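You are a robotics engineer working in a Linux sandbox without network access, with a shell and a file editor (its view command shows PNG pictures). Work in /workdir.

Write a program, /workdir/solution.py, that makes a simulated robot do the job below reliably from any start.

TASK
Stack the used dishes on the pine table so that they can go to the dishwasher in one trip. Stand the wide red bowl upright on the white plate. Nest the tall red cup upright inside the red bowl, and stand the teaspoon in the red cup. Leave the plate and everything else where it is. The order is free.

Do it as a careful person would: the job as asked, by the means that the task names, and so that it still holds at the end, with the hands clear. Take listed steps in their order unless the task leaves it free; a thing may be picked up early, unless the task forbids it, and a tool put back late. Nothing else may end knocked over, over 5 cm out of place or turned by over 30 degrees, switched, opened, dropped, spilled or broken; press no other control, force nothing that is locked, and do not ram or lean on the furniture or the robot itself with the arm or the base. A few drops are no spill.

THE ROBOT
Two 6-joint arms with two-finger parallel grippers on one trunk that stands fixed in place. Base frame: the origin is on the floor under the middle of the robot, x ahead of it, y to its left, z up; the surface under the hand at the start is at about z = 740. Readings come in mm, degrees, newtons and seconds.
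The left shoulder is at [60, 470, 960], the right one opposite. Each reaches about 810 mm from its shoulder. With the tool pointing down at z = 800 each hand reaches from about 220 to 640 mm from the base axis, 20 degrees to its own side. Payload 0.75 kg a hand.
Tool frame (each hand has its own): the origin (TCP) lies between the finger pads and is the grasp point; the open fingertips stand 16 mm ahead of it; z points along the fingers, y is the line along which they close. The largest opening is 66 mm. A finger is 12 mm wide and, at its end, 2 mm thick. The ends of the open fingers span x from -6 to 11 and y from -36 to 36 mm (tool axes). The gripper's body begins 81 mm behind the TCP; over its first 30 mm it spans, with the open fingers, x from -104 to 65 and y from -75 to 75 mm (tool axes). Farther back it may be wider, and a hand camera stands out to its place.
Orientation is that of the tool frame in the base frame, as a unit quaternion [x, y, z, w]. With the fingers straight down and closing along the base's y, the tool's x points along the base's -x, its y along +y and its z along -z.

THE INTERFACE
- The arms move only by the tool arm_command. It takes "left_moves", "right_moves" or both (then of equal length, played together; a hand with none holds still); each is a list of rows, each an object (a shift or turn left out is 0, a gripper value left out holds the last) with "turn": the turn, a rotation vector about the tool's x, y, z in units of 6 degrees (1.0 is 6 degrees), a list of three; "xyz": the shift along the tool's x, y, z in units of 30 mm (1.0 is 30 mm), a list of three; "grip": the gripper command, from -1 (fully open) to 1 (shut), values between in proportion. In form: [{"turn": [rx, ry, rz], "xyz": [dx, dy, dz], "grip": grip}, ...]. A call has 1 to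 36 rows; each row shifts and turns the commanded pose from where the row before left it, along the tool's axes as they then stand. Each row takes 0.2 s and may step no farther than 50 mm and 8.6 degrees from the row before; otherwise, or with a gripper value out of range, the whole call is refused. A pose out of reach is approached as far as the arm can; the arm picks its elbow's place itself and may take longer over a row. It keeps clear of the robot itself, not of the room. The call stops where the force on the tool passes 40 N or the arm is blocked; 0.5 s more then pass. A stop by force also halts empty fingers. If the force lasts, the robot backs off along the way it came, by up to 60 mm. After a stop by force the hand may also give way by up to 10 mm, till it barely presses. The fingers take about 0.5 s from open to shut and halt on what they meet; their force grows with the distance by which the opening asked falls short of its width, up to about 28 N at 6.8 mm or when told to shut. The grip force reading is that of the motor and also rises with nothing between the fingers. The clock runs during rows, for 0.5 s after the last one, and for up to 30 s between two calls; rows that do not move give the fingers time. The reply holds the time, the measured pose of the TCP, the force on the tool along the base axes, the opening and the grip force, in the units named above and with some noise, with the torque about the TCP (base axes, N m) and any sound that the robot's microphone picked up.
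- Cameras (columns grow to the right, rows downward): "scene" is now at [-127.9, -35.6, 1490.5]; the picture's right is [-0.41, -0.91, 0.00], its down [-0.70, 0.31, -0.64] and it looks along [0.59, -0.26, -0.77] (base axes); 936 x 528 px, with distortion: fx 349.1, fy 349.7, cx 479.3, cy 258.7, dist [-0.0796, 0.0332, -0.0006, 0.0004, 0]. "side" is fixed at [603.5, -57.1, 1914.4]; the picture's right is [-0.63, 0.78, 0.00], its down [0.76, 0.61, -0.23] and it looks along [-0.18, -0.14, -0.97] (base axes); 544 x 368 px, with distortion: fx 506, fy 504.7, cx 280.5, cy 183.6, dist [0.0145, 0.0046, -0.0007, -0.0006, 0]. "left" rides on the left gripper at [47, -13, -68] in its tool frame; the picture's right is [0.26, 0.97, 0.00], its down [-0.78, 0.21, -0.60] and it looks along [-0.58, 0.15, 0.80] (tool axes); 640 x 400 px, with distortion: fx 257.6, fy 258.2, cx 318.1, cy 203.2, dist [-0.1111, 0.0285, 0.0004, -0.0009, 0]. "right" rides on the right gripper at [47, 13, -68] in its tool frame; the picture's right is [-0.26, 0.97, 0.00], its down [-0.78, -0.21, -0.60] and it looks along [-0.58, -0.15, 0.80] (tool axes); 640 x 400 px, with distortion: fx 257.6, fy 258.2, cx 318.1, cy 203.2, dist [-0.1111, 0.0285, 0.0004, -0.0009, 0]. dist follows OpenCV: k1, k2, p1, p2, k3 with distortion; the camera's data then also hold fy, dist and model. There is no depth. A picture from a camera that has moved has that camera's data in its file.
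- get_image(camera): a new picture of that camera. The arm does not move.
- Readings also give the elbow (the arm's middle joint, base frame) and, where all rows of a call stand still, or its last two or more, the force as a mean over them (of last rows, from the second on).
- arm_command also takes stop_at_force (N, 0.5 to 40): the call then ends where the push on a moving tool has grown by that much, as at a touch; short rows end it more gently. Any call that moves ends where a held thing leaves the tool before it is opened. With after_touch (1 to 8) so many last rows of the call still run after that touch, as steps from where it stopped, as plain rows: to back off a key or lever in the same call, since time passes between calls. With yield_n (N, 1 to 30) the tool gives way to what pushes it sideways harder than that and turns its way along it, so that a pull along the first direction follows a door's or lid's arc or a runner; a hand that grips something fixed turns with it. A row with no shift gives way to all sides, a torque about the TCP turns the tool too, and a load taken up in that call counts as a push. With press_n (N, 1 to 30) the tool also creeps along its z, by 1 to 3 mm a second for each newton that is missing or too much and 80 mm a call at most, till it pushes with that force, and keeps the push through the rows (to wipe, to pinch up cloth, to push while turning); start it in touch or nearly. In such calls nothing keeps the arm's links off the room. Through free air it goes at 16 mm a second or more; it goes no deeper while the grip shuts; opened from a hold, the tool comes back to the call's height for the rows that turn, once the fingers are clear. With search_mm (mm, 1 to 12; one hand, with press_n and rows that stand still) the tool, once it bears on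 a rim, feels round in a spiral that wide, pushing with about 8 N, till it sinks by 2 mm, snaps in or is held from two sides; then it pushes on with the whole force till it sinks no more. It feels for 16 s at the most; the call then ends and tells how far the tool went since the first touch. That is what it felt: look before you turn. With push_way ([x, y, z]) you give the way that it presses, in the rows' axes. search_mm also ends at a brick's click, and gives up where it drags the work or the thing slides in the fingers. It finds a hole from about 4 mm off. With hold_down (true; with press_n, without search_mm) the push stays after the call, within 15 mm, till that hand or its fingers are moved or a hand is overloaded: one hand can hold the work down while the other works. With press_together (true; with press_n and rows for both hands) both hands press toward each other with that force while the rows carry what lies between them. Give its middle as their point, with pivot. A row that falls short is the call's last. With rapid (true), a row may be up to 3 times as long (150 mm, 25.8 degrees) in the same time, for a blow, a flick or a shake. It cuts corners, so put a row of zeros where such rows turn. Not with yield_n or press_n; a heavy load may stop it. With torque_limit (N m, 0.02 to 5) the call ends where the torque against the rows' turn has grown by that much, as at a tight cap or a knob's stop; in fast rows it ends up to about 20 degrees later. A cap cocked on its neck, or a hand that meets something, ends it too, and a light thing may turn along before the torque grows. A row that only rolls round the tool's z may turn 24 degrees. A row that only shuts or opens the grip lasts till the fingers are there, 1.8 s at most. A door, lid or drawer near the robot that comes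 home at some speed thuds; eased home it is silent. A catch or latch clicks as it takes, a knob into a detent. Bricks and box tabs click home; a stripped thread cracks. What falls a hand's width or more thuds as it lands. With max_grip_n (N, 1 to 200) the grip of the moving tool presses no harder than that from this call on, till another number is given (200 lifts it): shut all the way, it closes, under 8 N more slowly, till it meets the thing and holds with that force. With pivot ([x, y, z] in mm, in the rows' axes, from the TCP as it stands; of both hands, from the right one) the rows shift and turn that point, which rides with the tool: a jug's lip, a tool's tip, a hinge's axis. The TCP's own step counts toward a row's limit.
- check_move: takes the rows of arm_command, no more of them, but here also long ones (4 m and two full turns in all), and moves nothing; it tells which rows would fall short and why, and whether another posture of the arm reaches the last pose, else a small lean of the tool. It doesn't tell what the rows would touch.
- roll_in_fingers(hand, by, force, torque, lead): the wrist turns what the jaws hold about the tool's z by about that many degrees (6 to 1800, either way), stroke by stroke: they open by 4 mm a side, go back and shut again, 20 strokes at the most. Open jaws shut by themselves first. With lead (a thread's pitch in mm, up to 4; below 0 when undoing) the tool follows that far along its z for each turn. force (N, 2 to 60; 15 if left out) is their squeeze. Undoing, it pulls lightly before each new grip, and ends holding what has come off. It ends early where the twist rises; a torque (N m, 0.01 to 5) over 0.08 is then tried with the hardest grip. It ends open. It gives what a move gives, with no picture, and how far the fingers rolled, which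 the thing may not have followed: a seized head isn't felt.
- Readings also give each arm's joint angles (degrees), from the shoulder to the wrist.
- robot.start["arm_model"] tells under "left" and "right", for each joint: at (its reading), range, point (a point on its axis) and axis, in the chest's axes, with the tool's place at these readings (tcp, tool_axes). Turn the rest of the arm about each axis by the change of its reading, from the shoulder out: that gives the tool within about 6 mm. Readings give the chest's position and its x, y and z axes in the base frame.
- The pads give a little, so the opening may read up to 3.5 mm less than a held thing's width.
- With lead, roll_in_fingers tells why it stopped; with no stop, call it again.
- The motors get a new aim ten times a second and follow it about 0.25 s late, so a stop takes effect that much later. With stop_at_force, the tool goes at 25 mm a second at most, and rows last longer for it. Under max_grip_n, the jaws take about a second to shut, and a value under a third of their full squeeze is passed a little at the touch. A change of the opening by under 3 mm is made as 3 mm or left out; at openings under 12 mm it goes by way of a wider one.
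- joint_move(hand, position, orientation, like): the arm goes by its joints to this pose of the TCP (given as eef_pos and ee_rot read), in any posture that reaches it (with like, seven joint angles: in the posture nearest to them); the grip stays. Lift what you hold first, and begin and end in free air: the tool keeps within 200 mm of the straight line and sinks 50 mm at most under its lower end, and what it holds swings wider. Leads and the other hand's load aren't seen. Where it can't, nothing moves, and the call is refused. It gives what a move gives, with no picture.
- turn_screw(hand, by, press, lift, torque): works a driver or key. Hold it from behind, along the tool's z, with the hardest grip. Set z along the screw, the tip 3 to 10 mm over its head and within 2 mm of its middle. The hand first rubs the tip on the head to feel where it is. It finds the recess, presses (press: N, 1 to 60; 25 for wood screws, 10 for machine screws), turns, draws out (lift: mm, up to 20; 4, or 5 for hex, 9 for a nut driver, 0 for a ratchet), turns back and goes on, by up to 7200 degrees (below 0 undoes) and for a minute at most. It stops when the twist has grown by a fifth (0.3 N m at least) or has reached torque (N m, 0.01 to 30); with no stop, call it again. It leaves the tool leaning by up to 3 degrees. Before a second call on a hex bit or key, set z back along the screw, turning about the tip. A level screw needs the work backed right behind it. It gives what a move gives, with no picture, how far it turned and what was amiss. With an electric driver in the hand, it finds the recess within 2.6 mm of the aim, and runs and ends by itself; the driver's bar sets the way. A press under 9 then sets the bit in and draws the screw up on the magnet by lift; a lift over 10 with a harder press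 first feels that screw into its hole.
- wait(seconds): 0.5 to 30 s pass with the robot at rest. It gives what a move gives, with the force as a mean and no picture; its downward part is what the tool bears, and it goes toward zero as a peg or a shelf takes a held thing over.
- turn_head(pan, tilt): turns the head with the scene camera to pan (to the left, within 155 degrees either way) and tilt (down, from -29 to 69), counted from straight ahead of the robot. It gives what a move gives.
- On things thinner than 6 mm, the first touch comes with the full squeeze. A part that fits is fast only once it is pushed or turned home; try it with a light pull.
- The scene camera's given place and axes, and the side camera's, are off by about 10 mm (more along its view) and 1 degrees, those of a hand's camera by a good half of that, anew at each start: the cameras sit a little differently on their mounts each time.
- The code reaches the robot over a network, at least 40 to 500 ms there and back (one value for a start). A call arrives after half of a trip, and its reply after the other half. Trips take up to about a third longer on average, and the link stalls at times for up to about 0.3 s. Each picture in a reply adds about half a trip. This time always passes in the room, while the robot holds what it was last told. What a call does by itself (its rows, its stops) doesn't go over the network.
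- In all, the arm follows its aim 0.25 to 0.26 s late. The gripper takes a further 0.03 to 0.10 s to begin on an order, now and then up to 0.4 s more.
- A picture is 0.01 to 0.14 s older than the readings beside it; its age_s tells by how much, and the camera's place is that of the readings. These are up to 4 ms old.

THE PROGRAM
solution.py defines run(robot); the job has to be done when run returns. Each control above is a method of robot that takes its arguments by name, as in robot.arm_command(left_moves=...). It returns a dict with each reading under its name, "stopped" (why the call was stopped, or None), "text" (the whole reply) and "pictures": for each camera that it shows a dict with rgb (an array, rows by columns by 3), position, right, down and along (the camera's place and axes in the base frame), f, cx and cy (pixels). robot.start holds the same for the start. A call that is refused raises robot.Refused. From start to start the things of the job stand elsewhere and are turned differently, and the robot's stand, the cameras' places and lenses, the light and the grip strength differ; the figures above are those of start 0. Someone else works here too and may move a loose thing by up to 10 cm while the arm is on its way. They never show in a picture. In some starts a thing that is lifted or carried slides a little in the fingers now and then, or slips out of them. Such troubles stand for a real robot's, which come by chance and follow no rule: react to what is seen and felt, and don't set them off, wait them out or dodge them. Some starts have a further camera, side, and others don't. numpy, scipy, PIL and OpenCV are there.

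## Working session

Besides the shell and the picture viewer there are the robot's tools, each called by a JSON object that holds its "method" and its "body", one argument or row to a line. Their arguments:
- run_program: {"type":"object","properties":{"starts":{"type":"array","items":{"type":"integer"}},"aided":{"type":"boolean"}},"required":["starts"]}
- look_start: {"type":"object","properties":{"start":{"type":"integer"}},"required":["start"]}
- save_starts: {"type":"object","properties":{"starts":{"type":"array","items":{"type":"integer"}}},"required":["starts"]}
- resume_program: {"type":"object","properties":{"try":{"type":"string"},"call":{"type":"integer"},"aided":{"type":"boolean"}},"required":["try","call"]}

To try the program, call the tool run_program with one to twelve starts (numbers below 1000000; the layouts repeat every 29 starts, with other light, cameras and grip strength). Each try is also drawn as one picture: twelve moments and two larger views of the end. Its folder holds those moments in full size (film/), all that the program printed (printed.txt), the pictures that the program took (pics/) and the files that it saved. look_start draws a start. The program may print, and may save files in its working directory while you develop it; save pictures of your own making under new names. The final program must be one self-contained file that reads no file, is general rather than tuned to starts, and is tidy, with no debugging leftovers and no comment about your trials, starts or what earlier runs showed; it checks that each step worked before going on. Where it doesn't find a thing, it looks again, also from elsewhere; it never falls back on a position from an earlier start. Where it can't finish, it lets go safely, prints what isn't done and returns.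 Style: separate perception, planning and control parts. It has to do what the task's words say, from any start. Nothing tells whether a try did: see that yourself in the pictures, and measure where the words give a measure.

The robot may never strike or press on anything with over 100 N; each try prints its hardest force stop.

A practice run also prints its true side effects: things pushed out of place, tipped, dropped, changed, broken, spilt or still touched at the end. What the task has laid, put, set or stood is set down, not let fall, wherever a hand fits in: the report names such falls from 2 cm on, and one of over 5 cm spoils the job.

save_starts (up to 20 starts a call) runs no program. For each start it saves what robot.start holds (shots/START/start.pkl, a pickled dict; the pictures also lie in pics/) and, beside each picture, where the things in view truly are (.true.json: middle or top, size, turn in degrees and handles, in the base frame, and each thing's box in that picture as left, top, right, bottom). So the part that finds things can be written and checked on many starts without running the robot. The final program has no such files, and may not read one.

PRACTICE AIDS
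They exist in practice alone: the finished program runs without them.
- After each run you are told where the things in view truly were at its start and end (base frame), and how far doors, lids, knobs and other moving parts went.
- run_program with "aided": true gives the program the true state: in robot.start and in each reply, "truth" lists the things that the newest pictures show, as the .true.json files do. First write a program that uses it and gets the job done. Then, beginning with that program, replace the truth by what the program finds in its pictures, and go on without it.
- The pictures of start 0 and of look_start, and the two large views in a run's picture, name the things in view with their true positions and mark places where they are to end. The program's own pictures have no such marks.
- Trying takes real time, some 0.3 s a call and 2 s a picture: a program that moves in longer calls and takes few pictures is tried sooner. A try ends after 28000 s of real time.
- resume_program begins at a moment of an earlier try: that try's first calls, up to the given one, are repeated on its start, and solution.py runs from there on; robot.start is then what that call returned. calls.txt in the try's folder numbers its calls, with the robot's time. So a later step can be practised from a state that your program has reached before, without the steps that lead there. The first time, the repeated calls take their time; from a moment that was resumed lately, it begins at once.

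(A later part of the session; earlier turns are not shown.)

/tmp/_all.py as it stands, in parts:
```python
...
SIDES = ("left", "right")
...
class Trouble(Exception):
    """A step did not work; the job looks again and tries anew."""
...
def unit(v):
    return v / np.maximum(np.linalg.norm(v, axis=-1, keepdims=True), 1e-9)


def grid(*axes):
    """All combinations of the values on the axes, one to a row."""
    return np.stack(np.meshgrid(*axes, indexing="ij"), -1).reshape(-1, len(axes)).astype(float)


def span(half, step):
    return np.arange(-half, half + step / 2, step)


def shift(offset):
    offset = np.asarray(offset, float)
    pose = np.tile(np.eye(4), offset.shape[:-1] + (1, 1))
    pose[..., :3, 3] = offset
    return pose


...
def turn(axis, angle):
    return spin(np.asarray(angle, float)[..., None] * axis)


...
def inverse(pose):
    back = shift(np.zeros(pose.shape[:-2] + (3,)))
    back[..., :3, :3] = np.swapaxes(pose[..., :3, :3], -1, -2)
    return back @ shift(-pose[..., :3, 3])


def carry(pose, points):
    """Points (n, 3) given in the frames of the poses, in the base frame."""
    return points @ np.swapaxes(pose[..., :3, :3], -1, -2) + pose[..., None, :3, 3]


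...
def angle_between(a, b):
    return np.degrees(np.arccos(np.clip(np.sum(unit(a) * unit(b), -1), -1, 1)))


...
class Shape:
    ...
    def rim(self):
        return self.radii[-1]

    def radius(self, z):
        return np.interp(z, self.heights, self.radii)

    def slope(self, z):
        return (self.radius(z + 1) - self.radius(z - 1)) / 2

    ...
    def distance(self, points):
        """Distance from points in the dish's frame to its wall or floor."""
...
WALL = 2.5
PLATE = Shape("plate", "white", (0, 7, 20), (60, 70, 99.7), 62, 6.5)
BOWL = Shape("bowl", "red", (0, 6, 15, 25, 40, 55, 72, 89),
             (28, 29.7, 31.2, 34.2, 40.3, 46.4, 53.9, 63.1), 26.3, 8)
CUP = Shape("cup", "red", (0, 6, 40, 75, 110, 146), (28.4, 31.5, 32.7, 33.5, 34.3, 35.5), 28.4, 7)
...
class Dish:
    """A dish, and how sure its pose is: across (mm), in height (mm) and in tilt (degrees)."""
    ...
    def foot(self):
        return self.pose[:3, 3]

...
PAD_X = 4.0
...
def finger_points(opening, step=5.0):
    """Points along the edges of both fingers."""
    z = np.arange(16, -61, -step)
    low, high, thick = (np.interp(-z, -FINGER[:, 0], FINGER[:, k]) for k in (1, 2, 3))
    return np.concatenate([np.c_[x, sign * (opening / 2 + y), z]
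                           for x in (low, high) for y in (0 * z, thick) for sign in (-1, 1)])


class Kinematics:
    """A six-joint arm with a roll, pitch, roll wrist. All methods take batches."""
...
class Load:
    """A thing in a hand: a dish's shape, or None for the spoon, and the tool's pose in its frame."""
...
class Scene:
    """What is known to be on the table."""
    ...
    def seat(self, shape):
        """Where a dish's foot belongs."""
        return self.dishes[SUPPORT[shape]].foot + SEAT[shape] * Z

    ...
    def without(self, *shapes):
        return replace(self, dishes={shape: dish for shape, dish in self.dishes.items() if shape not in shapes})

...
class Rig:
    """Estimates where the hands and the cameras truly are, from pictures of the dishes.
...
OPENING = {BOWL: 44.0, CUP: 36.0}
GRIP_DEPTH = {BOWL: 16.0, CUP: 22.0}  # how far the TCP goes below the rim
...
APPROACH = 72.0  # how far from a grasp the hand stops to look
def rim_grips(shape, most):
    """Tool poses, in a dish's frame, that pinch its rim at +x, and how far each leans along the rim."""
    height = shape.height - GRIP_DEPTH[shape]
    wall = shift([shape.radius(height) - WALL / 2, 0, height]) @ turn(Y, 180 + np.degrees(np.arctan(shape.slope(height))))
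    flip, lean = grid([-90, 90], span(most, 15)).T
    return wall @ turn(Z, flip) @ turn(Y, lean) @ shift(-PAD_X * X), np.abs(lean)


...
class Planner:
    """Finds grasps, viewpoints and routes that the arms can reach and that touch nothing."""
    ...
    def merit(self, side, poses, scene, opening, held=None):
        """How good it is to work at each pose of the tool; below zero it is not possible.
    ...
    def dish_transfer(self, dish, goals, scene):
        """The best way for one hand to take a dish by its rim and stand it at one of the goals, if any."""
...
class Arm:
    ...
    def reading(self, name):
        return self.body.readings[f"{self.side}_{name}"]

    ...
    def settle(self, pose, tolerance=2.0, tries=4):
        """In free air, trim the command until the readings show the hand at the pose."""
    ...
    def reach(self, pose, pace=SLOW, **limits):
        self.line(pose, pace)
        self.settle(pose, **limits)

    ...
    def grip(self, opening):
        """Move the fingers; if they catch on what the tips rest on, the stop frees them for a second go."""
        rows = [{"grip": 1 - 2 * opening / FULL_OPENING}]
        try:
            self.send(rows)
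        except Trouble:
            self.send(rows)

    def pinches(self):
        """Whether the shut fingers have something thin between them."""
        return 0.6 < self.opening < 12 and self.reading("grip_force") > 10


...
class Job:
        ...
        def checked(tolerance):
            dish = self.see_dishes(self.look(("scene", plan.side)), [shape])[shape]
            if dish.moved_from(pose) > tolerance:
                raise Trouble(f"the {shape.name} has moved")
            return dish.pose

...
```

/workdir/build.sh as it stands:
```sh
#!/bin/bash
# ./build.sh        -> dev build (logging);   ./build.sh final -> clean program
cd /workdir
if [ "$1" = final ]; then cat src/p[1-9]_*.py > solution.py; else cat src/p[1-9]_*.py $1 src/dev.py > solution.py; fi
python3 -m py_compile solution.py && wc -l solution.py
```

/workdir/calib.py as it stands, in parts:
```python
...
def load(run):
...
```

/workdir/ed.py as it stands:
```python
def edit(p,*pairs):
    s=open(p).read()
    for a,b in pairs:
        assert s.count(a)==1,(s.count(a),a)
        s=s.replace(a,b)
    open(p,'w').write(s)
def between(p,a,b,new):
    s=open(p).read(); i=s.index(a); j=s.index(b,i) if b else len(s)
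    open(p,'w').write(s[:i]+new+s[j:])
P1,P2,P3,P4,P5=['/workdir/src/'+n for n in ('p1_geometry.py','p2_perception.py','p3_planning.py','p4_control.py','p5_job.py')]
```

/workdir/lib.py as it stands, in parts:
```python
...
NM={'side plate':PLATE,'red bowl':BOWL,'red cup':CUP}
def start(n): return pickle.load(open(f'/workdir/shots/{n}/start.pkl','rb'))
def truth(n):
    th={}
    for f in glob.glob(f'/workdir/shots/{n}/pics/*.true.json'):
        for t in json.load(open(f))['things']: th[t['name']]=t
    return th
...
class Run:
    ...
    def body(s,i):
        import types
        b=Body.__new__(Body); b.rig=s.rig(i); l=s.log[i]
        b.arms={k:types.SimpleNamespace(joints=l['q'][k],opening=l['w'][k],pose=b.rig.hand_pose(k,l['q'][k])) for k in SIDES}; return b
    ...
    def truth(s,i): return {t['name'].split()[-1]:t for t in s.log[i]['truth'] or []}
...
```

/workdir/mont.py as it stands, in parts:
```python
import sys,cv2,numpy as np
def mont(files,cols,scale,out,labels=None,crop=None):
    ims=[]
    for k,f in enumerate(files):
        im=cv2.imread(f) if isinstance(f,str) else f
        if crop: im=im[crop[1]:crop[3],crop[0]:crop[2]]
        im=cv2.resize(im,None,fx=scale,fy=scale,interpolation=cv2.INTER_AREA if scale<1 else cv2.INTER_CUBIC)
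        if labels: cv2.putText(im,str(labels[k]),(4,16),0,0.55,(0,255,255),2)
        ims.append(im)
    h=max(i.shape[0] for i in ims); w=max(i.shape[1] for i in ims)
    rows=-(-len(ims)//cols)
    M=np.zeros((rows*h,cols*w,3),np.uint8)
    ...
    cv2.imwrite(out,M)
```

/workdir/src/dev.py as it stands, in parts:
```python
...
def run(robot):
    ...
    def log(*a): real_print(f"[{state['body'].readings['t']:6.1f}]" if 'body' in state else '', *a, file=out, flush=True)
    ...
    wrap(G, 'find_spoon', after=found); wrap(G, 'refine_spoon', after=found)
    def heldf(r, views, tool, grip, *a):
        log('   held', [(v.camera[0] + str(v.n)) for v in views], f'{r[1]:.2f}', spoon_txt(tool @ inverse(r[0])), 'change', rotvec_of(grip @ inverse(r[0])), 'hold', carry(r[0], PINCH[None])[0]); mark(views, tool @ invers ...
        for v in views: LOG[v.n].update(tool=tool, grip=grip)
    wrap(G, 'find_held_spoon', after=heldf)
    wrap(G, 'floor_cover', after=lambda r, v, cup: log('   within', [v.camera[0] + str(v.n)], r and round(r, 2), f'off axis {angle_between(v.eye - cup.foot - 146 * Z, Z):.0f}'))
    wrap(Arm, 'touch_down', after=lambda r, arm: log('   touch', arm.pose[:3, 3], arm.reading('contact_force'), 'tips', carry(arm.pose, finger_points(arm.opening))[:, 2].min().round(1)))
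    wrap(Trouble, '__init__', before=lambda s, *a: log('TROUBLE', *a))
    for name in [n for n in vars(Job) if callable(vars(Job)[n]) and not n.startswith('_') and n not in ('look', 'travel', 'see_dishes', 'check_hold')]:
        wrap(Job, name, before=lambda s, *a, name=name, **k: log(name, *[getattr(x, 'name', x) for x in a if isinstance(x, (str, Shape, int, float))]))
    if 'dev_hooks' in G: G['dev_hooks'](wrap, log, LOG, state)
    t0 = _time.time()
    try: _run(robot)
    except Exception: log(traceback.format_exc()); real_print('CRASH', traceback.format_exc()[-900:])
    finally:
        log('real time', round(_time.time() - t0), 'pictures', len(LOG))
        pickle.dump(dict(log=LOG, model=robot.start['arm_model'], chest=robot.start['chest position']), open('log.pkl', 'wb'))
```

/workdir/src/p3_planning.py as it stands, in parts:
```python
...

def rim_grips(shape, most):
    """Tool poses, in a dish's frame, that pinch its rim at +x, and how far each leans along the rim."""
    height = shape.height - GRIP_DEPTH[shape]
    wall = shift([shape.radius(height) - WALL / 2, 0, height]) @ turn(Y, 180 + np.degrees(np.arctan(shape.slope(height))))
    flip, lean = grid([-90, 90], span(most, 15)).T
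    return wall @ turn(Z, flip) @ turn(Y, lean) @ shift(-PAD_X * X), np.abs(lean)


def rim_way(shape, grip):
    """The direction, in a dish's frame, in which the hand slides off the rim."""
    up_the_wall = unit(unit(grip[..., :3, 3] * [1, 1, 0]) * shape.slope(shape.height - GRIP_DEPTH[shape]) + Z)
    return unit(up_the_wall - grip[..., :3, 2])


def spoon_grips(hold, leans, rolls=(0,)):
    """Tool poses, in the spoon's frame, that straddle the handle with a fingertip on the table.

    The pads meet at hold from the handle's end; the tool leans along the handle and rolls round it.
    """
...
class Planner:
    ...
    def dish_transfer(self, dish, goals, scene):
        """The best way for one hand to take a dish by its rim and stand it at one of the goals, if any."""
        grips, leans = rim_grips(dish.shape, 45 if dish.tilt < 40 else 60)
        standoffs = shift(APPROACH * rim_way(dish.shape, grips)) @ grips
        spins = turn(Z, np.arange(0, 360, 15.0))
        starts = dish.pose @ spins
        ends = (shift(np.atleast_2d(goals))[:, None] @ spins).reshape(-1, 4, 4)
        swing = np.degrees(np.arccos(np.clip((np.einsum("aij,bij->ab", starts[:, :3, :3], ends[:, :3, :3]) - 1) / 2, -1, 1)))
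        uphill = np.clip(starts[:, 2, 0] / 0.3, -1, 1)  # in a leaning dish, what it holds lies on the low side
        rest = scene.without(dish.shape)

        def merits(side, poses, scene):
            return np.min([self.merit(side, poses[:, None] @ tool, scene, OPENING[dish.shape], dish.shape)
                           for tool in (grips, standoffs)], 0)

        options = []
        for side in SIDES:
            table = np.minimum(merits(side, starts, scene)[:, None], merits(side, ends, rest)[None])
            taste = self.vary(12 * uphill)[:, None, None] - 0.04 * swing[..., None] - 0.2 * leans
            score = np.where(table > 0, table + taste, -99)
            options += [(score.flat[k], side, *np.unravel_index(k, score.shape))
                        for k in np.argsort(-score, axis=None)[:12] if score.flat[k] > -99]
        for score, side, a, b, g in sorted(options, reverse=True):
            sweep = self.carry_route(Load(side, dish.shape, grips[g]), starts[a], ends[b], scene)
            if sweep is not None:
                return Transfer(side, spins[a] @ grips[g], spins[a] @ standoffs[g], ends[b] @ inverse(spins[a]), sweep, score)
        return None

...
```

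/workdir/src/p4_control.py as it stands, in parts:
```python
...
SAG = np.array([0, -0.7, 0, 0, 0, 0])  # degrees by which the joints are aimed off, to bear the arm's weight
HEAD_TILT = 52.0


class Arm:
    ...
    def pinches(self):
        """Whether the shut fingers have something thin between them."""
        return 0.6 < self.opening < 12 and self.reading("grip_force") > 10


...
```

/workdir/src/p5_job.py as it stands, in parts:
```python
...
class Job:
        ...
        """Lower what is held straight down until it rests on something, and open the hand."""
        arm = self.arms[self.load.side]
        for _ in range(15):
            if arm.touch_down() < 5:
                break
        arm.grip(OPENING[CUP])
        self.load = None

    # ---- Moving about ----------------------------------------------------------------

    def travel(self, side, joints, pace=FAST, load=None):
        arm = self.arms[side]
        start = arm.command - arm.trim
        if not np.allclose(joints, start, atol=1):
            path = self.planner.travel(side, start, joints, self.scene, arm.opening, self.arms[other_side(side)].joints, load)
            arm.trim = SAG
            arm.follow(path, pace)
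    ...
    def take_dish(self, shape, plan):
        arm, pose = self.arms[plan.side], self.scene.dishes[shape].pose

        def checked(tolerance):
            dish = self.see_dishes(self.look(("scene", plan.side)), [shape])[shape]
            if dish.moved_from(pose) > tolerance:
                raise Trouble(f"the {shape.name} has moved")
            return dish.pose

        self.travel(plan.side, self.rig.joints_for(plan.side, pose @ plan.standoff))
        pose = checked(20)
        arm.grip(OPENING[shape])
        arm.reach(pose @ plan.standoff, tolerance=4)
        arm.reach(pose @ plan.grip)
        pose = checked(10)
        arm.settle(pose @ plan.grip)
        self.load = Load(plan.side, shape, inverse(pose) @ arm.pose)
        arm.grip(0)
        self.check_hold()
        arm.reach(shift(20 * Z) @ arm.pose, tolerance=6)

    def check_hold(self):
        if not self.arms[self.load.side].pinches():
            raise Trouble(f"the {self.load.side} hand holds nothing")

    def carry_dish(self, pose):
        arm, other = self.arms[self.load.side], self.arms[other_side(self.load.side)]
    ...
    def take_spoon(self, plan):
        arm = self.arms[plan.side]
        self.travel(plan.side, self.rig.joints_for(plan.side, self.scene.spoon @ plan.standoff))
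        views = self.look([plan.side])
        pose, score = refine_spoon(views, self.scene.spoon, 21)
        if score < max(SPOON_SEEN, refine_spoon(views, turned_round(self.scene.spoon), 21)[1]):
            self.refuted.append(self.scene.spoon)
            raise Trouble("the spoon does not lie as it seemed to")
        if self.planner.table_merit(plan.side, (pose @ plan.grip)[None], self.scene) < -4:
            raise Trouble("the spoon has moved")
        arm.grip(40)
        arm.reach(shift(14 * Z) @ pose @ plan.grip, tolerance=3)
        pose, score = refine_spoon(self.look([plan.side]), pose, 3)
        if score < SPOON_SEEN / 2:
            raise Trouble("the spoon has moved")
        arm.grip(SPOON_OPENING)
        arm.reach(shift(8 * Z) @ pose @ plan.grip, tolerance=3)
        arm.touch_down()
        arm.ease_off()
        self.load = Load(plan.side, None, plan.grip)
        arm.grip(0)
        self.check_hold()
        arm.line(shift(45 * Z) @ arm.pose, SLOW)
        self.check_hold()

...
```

View /workdir/v/a.png

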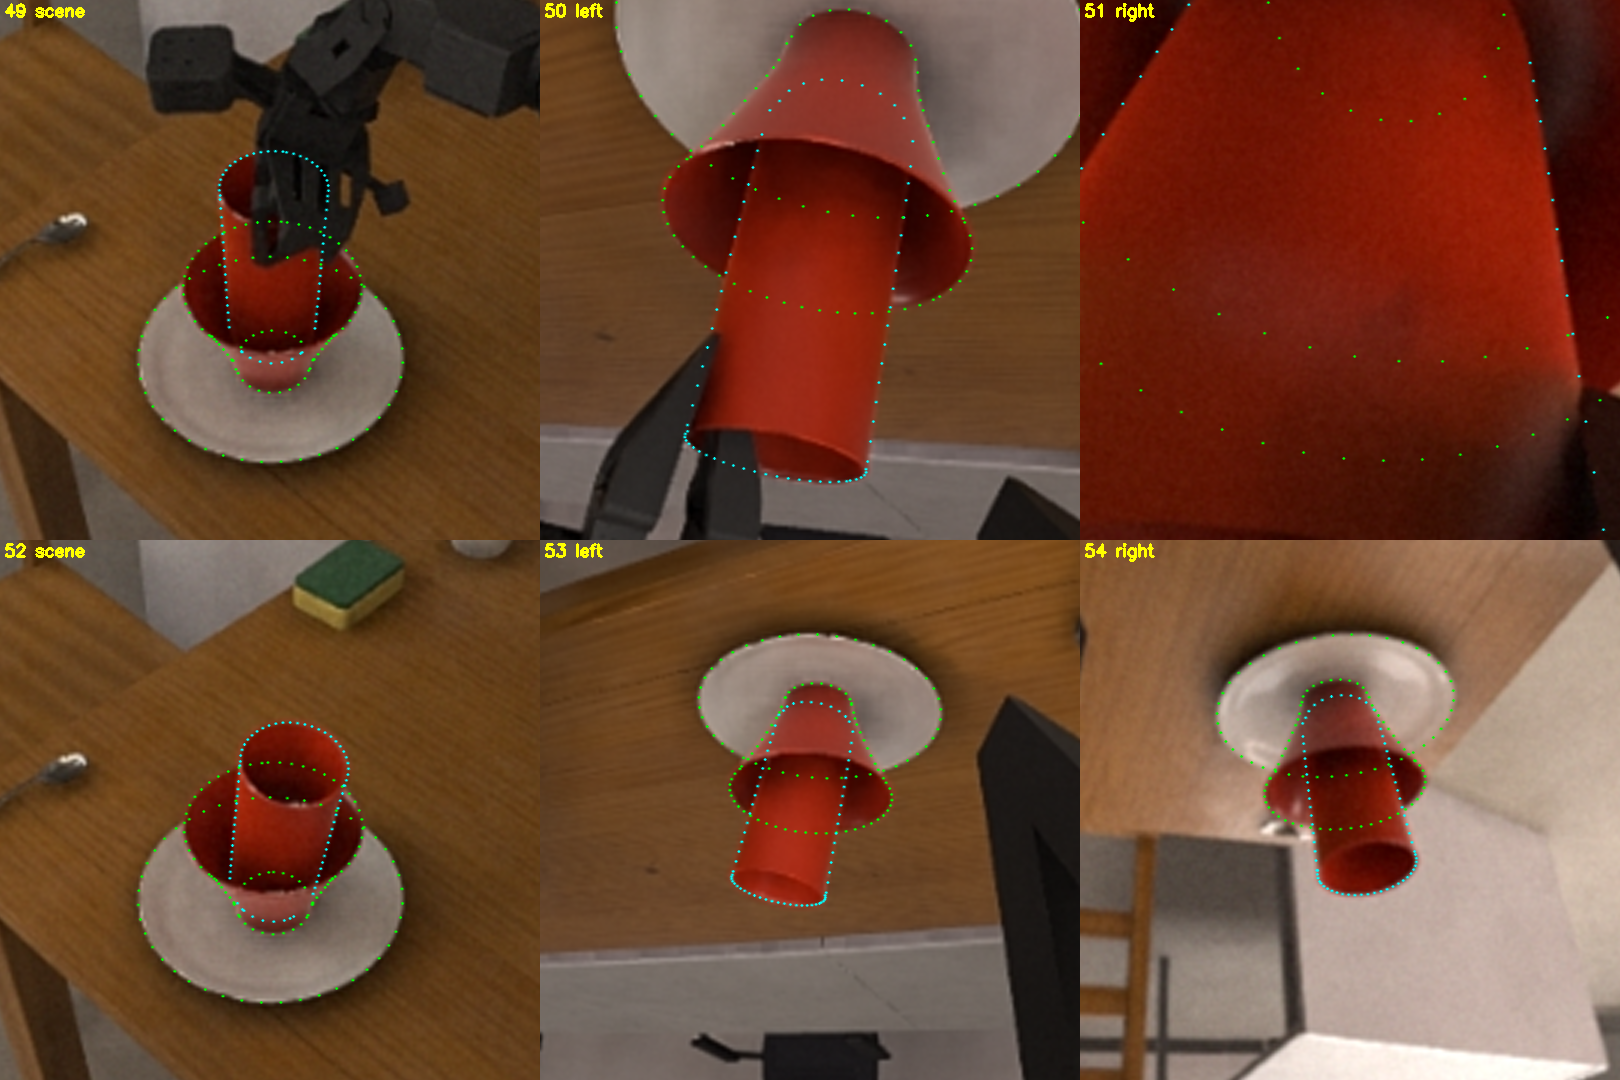

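View /workdir/runs/021_start100/film/07_191s.png

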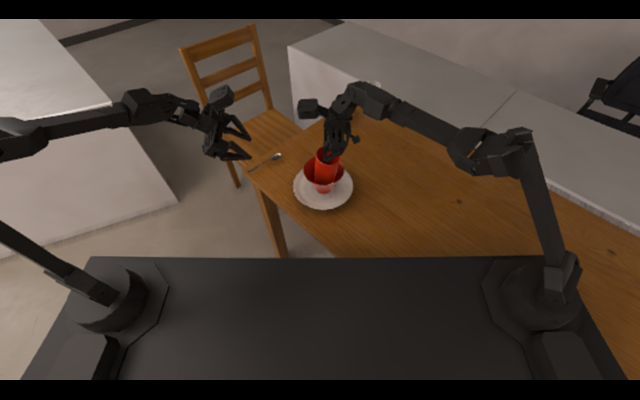

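```bash
cd /workdir; cat t8.py; python3 - <<'E'
from lib import *
r=Run('021_start100'); b=r.body(49); tool=b.arms['right'].pose
cup=dict(r.log[49]['dishes'])['cup']; grip=inverse(cup)@tool
print('grip',grip[:3,3],'tool z',grip[:3,2],'lean',angle_between(grip[:3,2],-Z))
cup2=shift([470.5,1,766.5])
for p in ([443.4,6.6,895.2],[442.3,5.3,899.1],[443.1,5.9,901.8],[441,0,905],[440,-3,912],[439,-5,920],[438.5,-6.4,941]):
    t=tool.copy(); t[:3,3]=p
    print(p, CUP.distance(carry(inverse(cup2)@t,finger_points(36,1.5))).min().round(1))
for shape in (CUP,BOWL):
    grips,leans=rim_grips(shape,45)
    for g,l in zip(grips[:7],leans[:7]): print(shape.name,l,shape.distance(carry(g,finger_points(OPENING[shape],1.5))).min().round(1),end=' | ')
    print()
E
```

```text
from lib import *
for g in END_GRIPS: P,f=spoon_in_cup(g,-14); print(f,carry(P,np.array([SPOON_TIP,[14,0,0]])).ravel(),round(angle_between((P@g)[:3,2],-Z)))
for st in range(29):
    s=start(st); tr=truth(st)
    rig=Rig({k:Kinematics(s['arm_model'][k],np.array(s['chest position'])) for k in SIDES}); P=Planner(rig)
    t=tr['teaspoon']; t0=time.time()
    sc=Scene({sh:Dish(sh,shift([*tr[n]['centre'][:2],740])) for n,sh in NM.items()},lying_spoon([*t['centre'][:2],t['yaw']]),None,grid(np.arange(320,620,40),np.arange(-360,300,40),[740]))
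    out=f"{st:2d} {t['centre'][:2]} {t['yaw']:5.0f}"
    def sp():
        p=P.spoon_transfer(sc)
        return f' | spoon {p.side[0]} m{p.merit:4.1f} lean{angle_between(-p.grip[:3,2],Z):3.0f} fall{carry(p.goal,SPOON_TIP[None])[0,2]-7-sc.dishes[CUP].foot[2]:3.0f}' if p else ' | spoon NONE                '
    for sh in (BOWL,CUP):
        out+=sp()
        p=P.dish_transfer(sc.dishes[sh],sc.seat(sh),sc)
        out+=f' | {sh.name} '+(f'{p.side[0]} m{p.merit:4.1f} tilt{angle_between(-p.grip[:3,2],Z):3.0f}' if p else 'NONE')
        sc.dishes[sh]=Dish(sh,shift(sc.seat(sh)))
    out+=sp()
    print(out,f'{time.time()-t0:.1f}s',flush=True)
grip [-31.2   1.2 125.3] tool z [-0.   0.4 -0.9] lean 21.171140427408574
[443.4, 6.6, 895.2] 4.0
[442.3, 5.3, 899.1] 5.7
[443.1, 5.9, 901.8] 8.2
[441, 0, 905] 5.9
[440, -3, 912] 7.1
[439, -5, 920] 9.5
[438.5, -6.4, 941] 18.1
cup 45.0 -1.0 | cup 30.0 -1.2 | cup 15.0 3.5 | cup 0.0 10.1 | cup 15.0 2.7 | cup 30.0 -1.2 | cup 45.0 -1.0 | 
bowl 45.0 4.3 | bowl 30.0 11.9 | bowl 15.0 16.6 | bowl 0.0 18.9 | bowl 15.0 16.4 | bowl 30.0 11.2 | bowl 45.0 3.0 | 
```

```bash
cd /workdir; python3 - <<'E'
from ed import *
edit(P3,('''def rim_grips(shape, most):
    """Tool poses, in a dish's frame, that pinch its rim at +x, and how far each leans along the rim."""
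    height = shape.height - GRIP_DEPTH[shape]
    wall = shift([shape.radius(height) - WALL / 2, 0, height]) @ turn(Y, 180 + np.degrees(np.arctan(shape.slope(height))))
    flip, lean = grid([-90, 90], span(most, 15)).T
    return wall @ turn(Z, flip) @ turn(Y, lean) @ shift(-PAD_X * X), np.abs(lean)


def rim_way(shape, grip):
    """The direction, in a dish's frame, in which the hand slides off the rim."""
    up_the_wall = unit(unit(grip[..., :3, 3] * [1, 1, 0]) * shape.slope(shape.height - GRIP_DEPTH[shape]) + Z)
    return unit(up_the_wall - grip[..., :3, 2])
''','''def rim_grips(shape, most):
    """Tool poses, in a dish's frame, that pinch its rim at +x, and how far each leans along the rim.

    Each goes as deep as the inner finger has room for.
    """
    flip, lean = grid([-90, 90], span(most, 15)).T
    height = shape.height - np.arange(GRIP_DEPTH[shape], -5, -2.0)[:, None]
    wall = shift((shape.radius(height) - WALL / 2)[..., None] * X + height[..., None] * Z) \\
        @ turn(Y, 180 + np.degrees(np.arctan(shape.slope(height))))
    grips = wall @ turn(Z, flip) @ turn(Y, lean) @ shift(-PAD_X * X)
    room = shape.distance(carry(grips, finger_points(OPENING[shape], 1.5))).min(-1)
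    return grips[np.argmax(np.minimum(room, 7), 0), np.arange(len(lean))], np.abs(lean)


def rim_way(shape, grip):
    """The direction, in a dish's frame, in which the hand slides up the wall and off the rim."""
    return unit(unit(grip[..., :3, 3] * [1, 1, 0]) * shape.slope(shape.height - GRIP_DEPTH[shape]) + Z)
'''))
E
python3 - <<'E'
from lib import *
for shape in (CUP,BOWL):
    grips,leans=rim_grips(shape,60)
    for g,l in zip(grips[:9],leans[:9]): print(shape.name,l,'depth',round(shape.height-g[2,3]),shape.distance(carry(g,finger_points(OPENING[shape],1.5))).min().round(1),end=' | ')
    print()
E
python3 t8.py
```

```text
cup 60.0 depth -7 1.3 | cup 45.0 depth -7 8.4 | cup 30.0 depth 2 8.3 | cup 15.0 depth 13 7.9 | cup 0.0 depth 22 10.1 | cup 15.0 depth 15 7.6 | cup 30.0 depth 6 8.3 | cup 45.0 depth -1 8.3 | cup 60.0 depth -1 0.8 | 
bowl 60.0 depth -1 7.2 | bowl 45.0 depth 10 7.5 | bowl 30.0 depth 14 11.9 | bowl 15.0 depth 15 16.6 | bowl 0.0 depth 16 18.9 | bowl 15.0 depth 17 16.4 | bowl 30.0 depth 18 11.2 | bowl 45.0 depth 12 8.0 | bowl 60.0 depth 5 5.8 | 
20.0 [ 10.    0.   27.  -24.1   0.  148.7] 49
16.0 [ 10.    0.   23.  -24.4   0.  144.6] 44
12.0 [ 10.    0.   19.  -24.7   0.  140.5] 39
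8.0 [ 10.    0.   15.  -24.9   0.  136.5] 34
20.0 [ 10.    0.   27.  -24.1  -0.  148.7] 49
16.0 [ 10.    0.   23.  -24.4  -0.  144.6] 44
12.0 [ 10.    0.   19.  -24.7  -0.  140.5] 39
8.0 [ 10.    0.   15.  -24.9  -0.  136.5] 34
 0 [269.0, -46.0]  -169 | spoon NONE                 | bowl r m20.7 tilt 28 | spoon NONE                 | cup r m23.8 tilt  2 | spoon NONE                 0.2s
 1 [297.0, 295.0]    36 | spoon NONE                 | bowl l m21.4 tilt 28 | spoon NONE                 | cup r m19.0 tilt 30 | spoon NONE                 0.2s
 2 [277.0, 72.0]    88 | spoon NONE                 | bowl r m14.0 tilt 28 | spoon NONE                 | cup r m25.0 tilt  2 | spoon NONE                 0.2s
 3 [319.0, 227.0]   -10 | spoon NONE                 | bowl l m15.2 tilt 28 | spoon NONE                 | cup r m25.0 tilt  2 | spoon NONE                 0.2s
 4 [325.0, 164.0]   133 | spoon NONE                 | bowl l m15.6 tilt 28 | spoon NONE                 | cup r m18.0 tilt 30 | spoon NONE                 0.3s
 5 [484.0, 187.0]    12 | spoon NONE                 | bowl r m21.4 tilt 28 | spoon NONE                 | cup r m25.0 tilt  2 | spoon l m12.3 lean 40 fall 20 1.1s
 6 [276.0, 181.0]  -159 | spoon NONE                 | bowl l m10.4 tilt 28 | spoon NONE                 | cup r m25.0 tilt  2 | spoon l m 1.7 lean 40 fall 20 1.4s
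 7 [320.0, 210.0]   -62 | spoon NONE                 | bowl r m11.1 tilt 28 | spoon NONE                 | cup r m25.0 tilt  2 | spoon NONE                 0.2s
 8 [349.0, 278.0]    18 | spoon NONE                 | bowl l m20.6 tilt 28 | spoon NONE                 | cup r m24.0 tilt  2 | spoon l m-1.6 lean 30 fall 20 0.4s
 9 [310.0, 73.0]  -143 | spoon NONE                 | bowl r m21.8 tilt 28 | spoon NONE                 | cup r m25.0 tilt  2 | spoon l m 8.3 lean 40 fall 20 1.0s
10 [376.0, 142.0]    -9 | spoon NONE                 | bowl r m18.3 tilt 28 | spoon NONE                 | cup r m25.0 tilt  2 | spoon l m13.8 lean 35 fall 16 0.6s
11 [377.0, 226.0]  -179 | spoon NONE                 | bowl l m14.9 tilt 28 | spoon NONE                 | cup r m25.0 tilt  2 | spoon l m 6.4 lean 30 fall 20 0.8s
12 [484.0, 59.0]   106 | spoon NONE                 | bowl r m11.4 tilt 28 | spoon NONE                 | cup r m25.0 tilt  2 | spoon NONE                 0.2s
13 [588.0, 218.0]   -54 | spoon l m-2.1 lean 40 fall 20 | bowl r m19.7 tilt 28 | spoon l m-2.1 lean 40 fall 20 | cup r m15.9 tilt 30 | spoon l m15.5 lean 45 fall 10 1.3s
14 [391.0, 343.0]   -81 | spoon NONE                 | bowl l m16.0 tilt 28 | spoon NONE                 | cup r m20.5 tilt 15 | spoon l m15.5 lean 45 fall  8 1.0s
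15 [477.0, 43.0]   148 | spoon NONE                 | bowl r m15.7 tilt 28 | spoon NONE                 | cup r m16.6 tilt 30 | spoon NONE                 0.2s
16 [424.0, 257.0]   -79 | spoon NONE                 | bowl l m24.4 tilt 28 | spoon NONE                 | cup r m19.0 tilt 30 | spoon l m16.0 lean 45 fall  8 1.1s
17 [312.0, 53.0]  -135 | spoon NONE                 | bowl l m 8.4 tilt 28 | spoon NONE                 | cup r m18.5 tilt 30 | spoon l m-2.1 lean 40 fall 20 1.2s
18 [363.0, 46.0]    42 | spoon r m10.1 lean 45 fall  8 | bowl r m20.8 tilt 28 | spoon r m10.1 lean 45 fall  8 | cup r m25.0 tilt  2 | spoon r m 8.4 lean 45 fall  8 1.1s
19 [305.0, 106.0]    33 | spoon NONE                 | bowl l m14.4 tilt 28 | spoon NONE                 | cup r m25.0 tilt  2 | spoon NONE                 0.2s
20 [294.0, 286.0]   110 | spoon NONE                 | bowl l m17.1 tilt 28 | spoon NONE                 | cup r m19.0 tilt 30 | spoon l m-1.5 lean 30 fall 20 0.6s
21 [372.0, 199.0]   109 | spoon NONE                 | bowl l m24.0 tilt 28 | spoon NONE                 | cup r m25.0 tilt  2 | spoon l m 2.8 lean 30 fall 20 0.6s
22 [337.0, 155.0]   123 | spoon NONE                 | bowl r m14.4 tilt 28 | spoon NONE                 | cup r m22.0 tilt 15 | spoon NONE                 0.2s
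23 [385.0, 245.0]  -103 | spoon NONE                 | bowl l m 9.9 tilt 28 | spoon NONE                 | cup r m25.0 tilt  2 | spoon l m16.4 lean 45 fall  8 1.2s
24 [349.0, 47.0]   -88 | spoon NONE                 | bowl r m13.4 tilt 28 | spoon NONE                 | cup r m25.0 tilt  2 | spoon NONE                 1.0s
25 [322.0, 79.0]    89 | spoon r m12.4 lean 35 fall 16 | bowl l m22.1 tilt 28 | spoon NONE                 | cup r m25.0 tilt  2 | spoon NONE                 0.6s
26 [670.0, 214.0]    95 | spoon NONE                 | bowl r m10.5 tilt 28 | spoon NONE                 | cup r m21.8 tilt 15 | spoon NONE                 0.2s
27 [353.0, 57.0]    59 | spoon r m 0.3 lean 30 fall 20 | bowl r m19.0 tilt 28 | spoon r m 0.3 lean 30 fall 20 | cup r m25.0 tilt  2 | spoon r m 0.5 lean 30 fall 20 0.5s
28 [272.0, 359.0]   -88 | spoon NONE                 | bowl l m20.1 tilt 28 | spoon NONE                 | cup r m19.0 tilt 30 | spoon NONE                 0.2s
```

```bash
cd /workdir; python3 - <<'E'
from ed import *
edit(P3,('np.minimum(room, 7), 0)','np.minimum(room, 5), 0)'),
 ('- 0.04 * swing[..., None] - 0.2 * leans','- 0.04 * swing[..., None] - 0.2 * leans + 0.8 * depths'),
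 ('''        standoffs = shift(APPROACH * rim_way(dish.shape, grips)) @ grips
''','''        depths = dish.shape.height - grips[:, 2, 3]
        standoffs = shift(APPROACH * rim_way(dish.shape, grips)) @ grips
'''))
E
cat > t31.py <<'E'
from lib import *
for shape in (CUP,BOWL):
    grips,leans=rim_grips(shape,60)
    for g,l in zip(grips[:9],leans[:9]): print(shape.name,l,'depth',round(shape.height-g[2,3]),shape.distance(carry(g,finger_points(OPENING[shape],1.5))).min().round(1),end=' | ')
    print()
for st in range(29):
    s=start(st); tr=truth(st)
    rig=Rig({k:Kinematics(s['arm_model'][k],np.array(s['chest position'])) for k in SIDES}); P=Planner(rig)
    sc=Scene({sh:Dish(sh,shift([*tr[n]['centre'][:2],740])) for n,sh in NM.items()},None,None,grid(np.arange(320,620,40),np.arange(-360,300,40),[740]))
    out=f"{st:2d} plate {sc.dishes[PLATE].foot[:2]}"
    for sh in (BOWL,CUP):
        p=P.dish_transfer(sc.dishes[sh],sc.seat(sh),sc)
        if p:
            m=[P.merit(p.side,(T@p.grip)[None],sc.without(sh),OPENING[sh],sh)[0] for T in (sc.dishes[sh].pose,p.goal)]
        out+=f' | {sh.name} {sc.dishes[sh].foot[:2]} '+(f'{p.side[0]} m{m[0]:3.0f},{m[1]:3.0f} tilt{angle_between(-p.grip[:3,2],Z):3.0f} depth {sh.height-p.grip[2,3]:.0f}' if p else 'NONE')
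        sc.dishes[sh]=Dish(sh,shift(sc.seat(sh)))
    print(out,flush=True)
E
python3 t31.py
```

```text
cup 60.0 depth -7 1.3 | cup 45.0 depth -3 5.0 | cup 30.0 depth 6 5.4 | cup 15.0 depth 17 5.8 | cup 0.0 depth 22 10.1 | cup 15.0 depth 19 5.2 | cup 30.0 depth 10 5.1 | cup 45.0 depth 1 6.4 | cup 60.0 depth -1 0.8 | 
bowl 60.0 depth 1 5.3 | bowl 45.0 depth 12 5.9 | bowl 30.0 depth 14 11.9 | bowl 15.0 depth 15 16.6 | bowl 0.0 depth 16 18.9 | bowl 15.0 depth 17 16.4 | bowl 30.0 depth 18 11.2 | bowl 45.0 depth 14 6.3 | bowl 60.0 depth 5 5.8 | 
 0 plate [ 333. -312.] | bowl [ 544. -100.] r m 22, 22 tilt 28 depth 16 | cup [ 590. -322.] r m 25, 25 tilt  2 depth 22
 1 plate [328.  75.] | bowl [632. 217.] l m 24, 25 tilt 28 depth 16 | cup [ 478. -157.] r m 25, 25 tilt 30 depth 10
 2 plate [ 320. -115.] | bowl [ 587. -100.] r m 16, 19 tilt 28 depth 16 | cup [ 499. -239.] r m 25, 25 tilt  2 depth 22
 3 plate [287.   4.] | bowl [587.  52.] l m 18, 25 tilt 28 depth 16 | cup [ 497. -200.] r m 25, 25 tilt  2 depth 22
 4 plate [ 331. -159.] | bowl [489. 107.] l m 16, 16 tilt 28 depth 16 | cup [ 629. -206.] r m 23, 25 tilt 30 depth 10
 5 plate [ 317. -145.] | bowl [531. -80.] r m 24, 24 tilt 28 depth 16 | cup [ 481. -330.] r m 25, 25 tilt  2 depth 22
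 6 plate [ 288. -202.] | bowl [540.  51.] l m 18, 10 tilt 28 depth 16 | cup [ 485. -192.] r m 25, 25 tilt  2 depth 22
 7 plate [ 330. -145.] | bowl [589. -18.] r m 13, 22 tilt 28 depth 16 | cup [ 524. -364.] r m 25, 25 tilt  2 depth 22
 8 plate [361. -16.] | bowl [613. 156.] l m 22, 25 tilt 28 depth 16 | cup [ 592. -277.] r m 24, 25 tilt  2 depth 22
 9 plate [ 323. -171.] | bowl [ 572. -128.] r m 24, 25 tilt 28 depth 16 | cup [ 341. -381.] r m 25, 25 tilt  2 depth 22
10 plate [292. -60.] | bowl [586. -80.] r m 21, 25 tilt 28 depth 16 | cup [ 476. -337.] r m 25, 25 tilt  2 depth 22
11 plate [287.   3.] | bowl [593.  54.] l m 17, 17 tilt 28 depth 16 | cup [ 498. -161.] r m 25, 25 tilt  2 depth 22
12 plate [ 324. -283.] | bowl [ 650. -112.] r m 14, 21 tilt 28 depth 16 | cup [ 570. -362.] r m 25, 25 tilt  2 depth 22
13 plate [473.   6.] | bowl [ 663. -194.] r m 20, 24 tilt 28 depth 16 | cup [ 354. -186.] r m 23, 25 tilt 30 depth 10
14 plate [321.  52.] | bowl [651. 154.] l m 18, 19 tilt 28 depth 16 | cup [ 577. -198.] r m 25, 25 tilt 15 depth 19
15 plate [ 335. -316.] | bowl [ 620. -105.] r m 19, 22 tilt 28 depth 16 | cup [ 652. -294.] r m 18, 13 tilt 15 depth 19
16 plate [390.  18.] | bowl [566. 231.] l m 25, 25 tilt 28 depth 16 | cup [ 587. -166.] r m 20, 25 tilt 15 depth 19
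17 plate [ 324. -196.] | bowl [548.  65.] l m 16,  8 tilt 28 depth 16 | cup [ 611. -190.] r m 25, 25 tilt 30 depth 10
18 plate [ 321. -305.] | bowl [ 580. -147.] r m 23, 25 tilt 28 depth 16 | cup [ 501. -423.] r m 25, 25 tilt  2 depth 22
19 plate [ 326. -108.] | bowl [582.  22.] l m 15, 14 tilt 28 depth 16 | cup [ 509. -256.] r m 25, 25 tilt  2 depth 22
20 plate [370.  48.] | bowl [571.  42.] l m 19, 25 tilt 28 depth 16 | cup [ 497. -130.] r m 25, 21 tilt 15 depth 19
21 plate [308. -82.] | bowl [511. 194.] l m 25, 24 tilt 28 depth 16 | cup [ 530. -212.] r m 25, 25 tilt  2 depth 22
22 plate [333. -64.] | bowl [ 618. -104.] r m 17, 21 tilt 28 depth 16 | cup [ 611. -294.] r m 25, 25 tilt 15 depth 19
23 plate [328.  15.] | bowl [682. 143.] l m 10, 10 tilt 28 depth 16 | cup [ 526. -266.] r m 25, 25 tilt  2 depth 22
24 plate [ 330. -209.] | bowl [573. -15.] r m 15, 18 tilt 28 depth 16 | cup [ 531. -254.] r m 25, 25 tilt  2 depth 22
25 plate [ 312. -131.] | bowl [539. 102.] l m 22, 22 tilt 28 depth 16 | cup [ 491. -141.] r m 25, 25 tilt  2 depth 22
26 plate [429. -20.] | bowl [ 694. -168.] r m 10, 25 tilt 28 depth 16 | cup [ 558. -289.] r m 25, 25 tilt 15 depth 19
27 plate [ 309. -184.] | bowl [ 593. -115.] r m 21, 24 tilt 28 depth 16 | cup [ 442. -392.] r m 25, 25 tilt  2 depth 22
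28 plate [312.  38.] | bowl [617. 172.] l m 22, 25 tilt 28 depth 16 | cup [541. -93.] r m 20, 25 tilt 15 depth 19
```

```bash
cd /workdir; python3 - <<'E'
from ed import *
edit(P3,('score = np.where(table > 0, table + taste, -99)','score = np.where(table > 0, 0.3 * table + np.minimum(table, 10) + taste, -99)'))
E
python3 t31.py | awk 'NR>2' | grep -v "tilt  2 depth 22"
```

```text
 1 plate [328.  75.] | bowl [632. 217.] l m 24, 25 tilt 28 depth 16 | cup [ 478. -157.] r m 25, 22 tilt 15 depth 19
 4 plate [ 331. -159.] | bowl [489. 107.] l m 16, 16 tilt 28 depth 16 | cup [ 629. -206.] r m 15, 25 tilt 15 depth 19
13 plate [473.   6.] | bowl [ 663. -194.] r m 20, 24 tilt 28 depth 16 | cup [ 354. -186.] r m 24, 24 tilt 30 depth 10
15 plate [ 335. -316.] | bowl [ 620. -105.] r m 19, 22 tilt 28 depth 16 | cup [ 652. -294.] r m 18, 13 tilt 15 depth 19
16 plate [390.  18.] | bowl [566. 231.] l m 25, 25 tilt 28 depth 16 | cup [ 587. -166.] r m 20, 25 tilt 15 depth 19
17 plate [ 324. -196.] | bowl [548.  65.] l m 16,  8 tilt 28 depth 16 | cup [ 611. -190.] r m 18, 25 tilt 15 depth 19
20 plate [370.  48.] | bowl [571.  42.] l m 18, 15 tilt 28 depth 16 | cup [ 497. -130.] r m 25, 21 tilt 15 depth 19
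28 plate [312.  38.] | bowl [617. 172.] l m 20, 18 tilt 28 depth 16 | cup [541. -93.] r m 20, 25 tilt 15 depth 19
```

```bash
cd /workdir; python3 - <<'E'
from ed import *
edit(P4,('''        """Whether the shut fingers have something thin between them."""
        return 0.6 < self.opening < 12 and self.reading("grip_force") > 10
''','''        """Whether the shut fingers have something between them; in doubt they are shut once more."""
        if not THINNEST < self.opening < THICKEST:
            self.grip(0)
        return self.opening > THINNEST
'''),('HEAD_TILT = 52.0\n','THINNEST, THICKEST = 0.6, 12.0  # what the opening reads on a rim or a handle\nHEAD_TILT = 52.0\n'))
edit(P5,('''        arm.reach(pose @ plan.grip)
        pose = checked(10)
        arm.settle(pose @ plan.grip)
        self.load = Load(plan.side, shape, inverse(pose) @ arm.pose)
        arm.grip(0)
        self.check_hold()
        arm.reach(shift(20 * Z) @ arm.pose, tolerance=6)

    def check_hold(self):
        if not self.arms[self.load.side].pinches():
            raise Trouble(f"the {self.load.side} hand holds nothing")

''','''        arm.reach(pose @ plan.grip, tolerance=3.5)
        pose = checked(10)
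        arm.settle(pose @ plan.grip, tolerance=3)
        self.take_hold(Load(plan.side, shape, inverse(pose) @ arm.pose))
        arm.reach(shift(20 * Z) @ arm.pose, tolerance=6)

'''),('''        self.load = Load(plan.side, None, plan.grip)
        arm.grip(0)
        self.check_hold()
''','''        self.take_hold(Load(plan.side, None, plan.grip))
'''),('''    # ---- Moving about ---''','''    # ---- Holding ---------------------------------------------------------------------

    def take_hold(self, load):
        """Shut the fingers; if they meet something other than a rim or a handle, open them again."""
        arm = self.arms[load.side]
        opening, self.load = arm.opening, load
        arm.grip(0)
        self.check_hold()
        if arm.opening > THICKEST:
            arm.grip(opening)
            self.load = None
            raise Trouble(f"the {load.side} hand has a wrong grip")

    def check_hold(self):
        if not self.arms[self.load.side].pinches():
            raise Trouble(f"the {self.load.side} hand holds nothing")

    # ---- Moving about ---'''))
E
sed -i "s/'check_hold')\]/'check_hold', 'take_hold')]/" src/dev.py
./build.sh; grep -h "grip 0 ->" runs/0{17,18,19,20}*/out.txt | awk '{for(i=1;i<=NF;i++) if($i=="->") print $(i+1)}' | sort -n | uniq -c | head -20
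```

```text
2010 solution.py
      6 1.8
      4 1.9
      4 2.0
      1 2.1
      2 2.4
      1 2.5
      1 2.9
      1 3.1
      2 3.2
      2 3.4
      1 3.5
      1 4.0
      1 4.5
      2 4.6
      6 4.8
      3 4.9
      3 5.0
      1 5.1
      3 5.4
      1 6.1
```

{"method": "run_program", "body": {
  "starts": [100,101]
}}

```text
start 100: the program ran to its end; ended at 321 s after 218 calls; force stops 0; side effects: none; picture: runs/022_start100/film.png
truly, at the start (base frame, mm): red bowl middle [663.0, -194.0, 785.0], turned -97.0 degrees; side plate middle [473.0, 6.0, 750.0], turned 85.0 degrees; red cup middle [354.0, -186.0, 813.0], turned -115.0 degrees; teaspoon middle [588.0, 218.0, 747.0], turned -54.0 degrees
truly, at the end (base frame, mm): red bowl middle [477.0, 12.0, 791.0], turned -99.0 degrees; side plate middle [473.0, 6.0, 750.0], turned 85.0 degrees; red cup middle [477.0, 12.0, 840.0], turned -136.0 degrees; teaspoon middle [490.0, 2.0, 839.0], turned 159.0 degrees
Trying again: the bowl is not in sight
Trying again: the right arm has no free way
Done: the bowl is on the plate, the cup in the bowl and the spoon in the cup.

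start 101: the program ran to its end; ended at 206 s after 169 calls; force stops 0; side effects: none; picture: runs/022_start101/film.png
truly, at the start (base frame, mm): red bowl middle [651.0, 154.0, 785.0], turned 88.0 degrees; side plate middle [321.0, 52.0, 750.0], turned 170.0 degrees; red cup middle [577.0, -198.0, 813.0], turned 86.0 degrees; teaspoon middle [391.0, 343.0, 747.0], turned -81.0 degrees
truly, at the end (base frame, mm): red bowl middle [323.0, 45.0, 791.0], turned 67.0 degrees; side plate middle [321.0, 52.0, 750.0], turned 170.0 degrees; red cup middle [322.0, 46.0, 840.0], turned 89.0 degrees; teaspoon middle [326.0, 40.0, 837.0], turned 137.0 degrees
Done: the bowl is on the plate, the cup in the bowl and the spoon in the cup.
```

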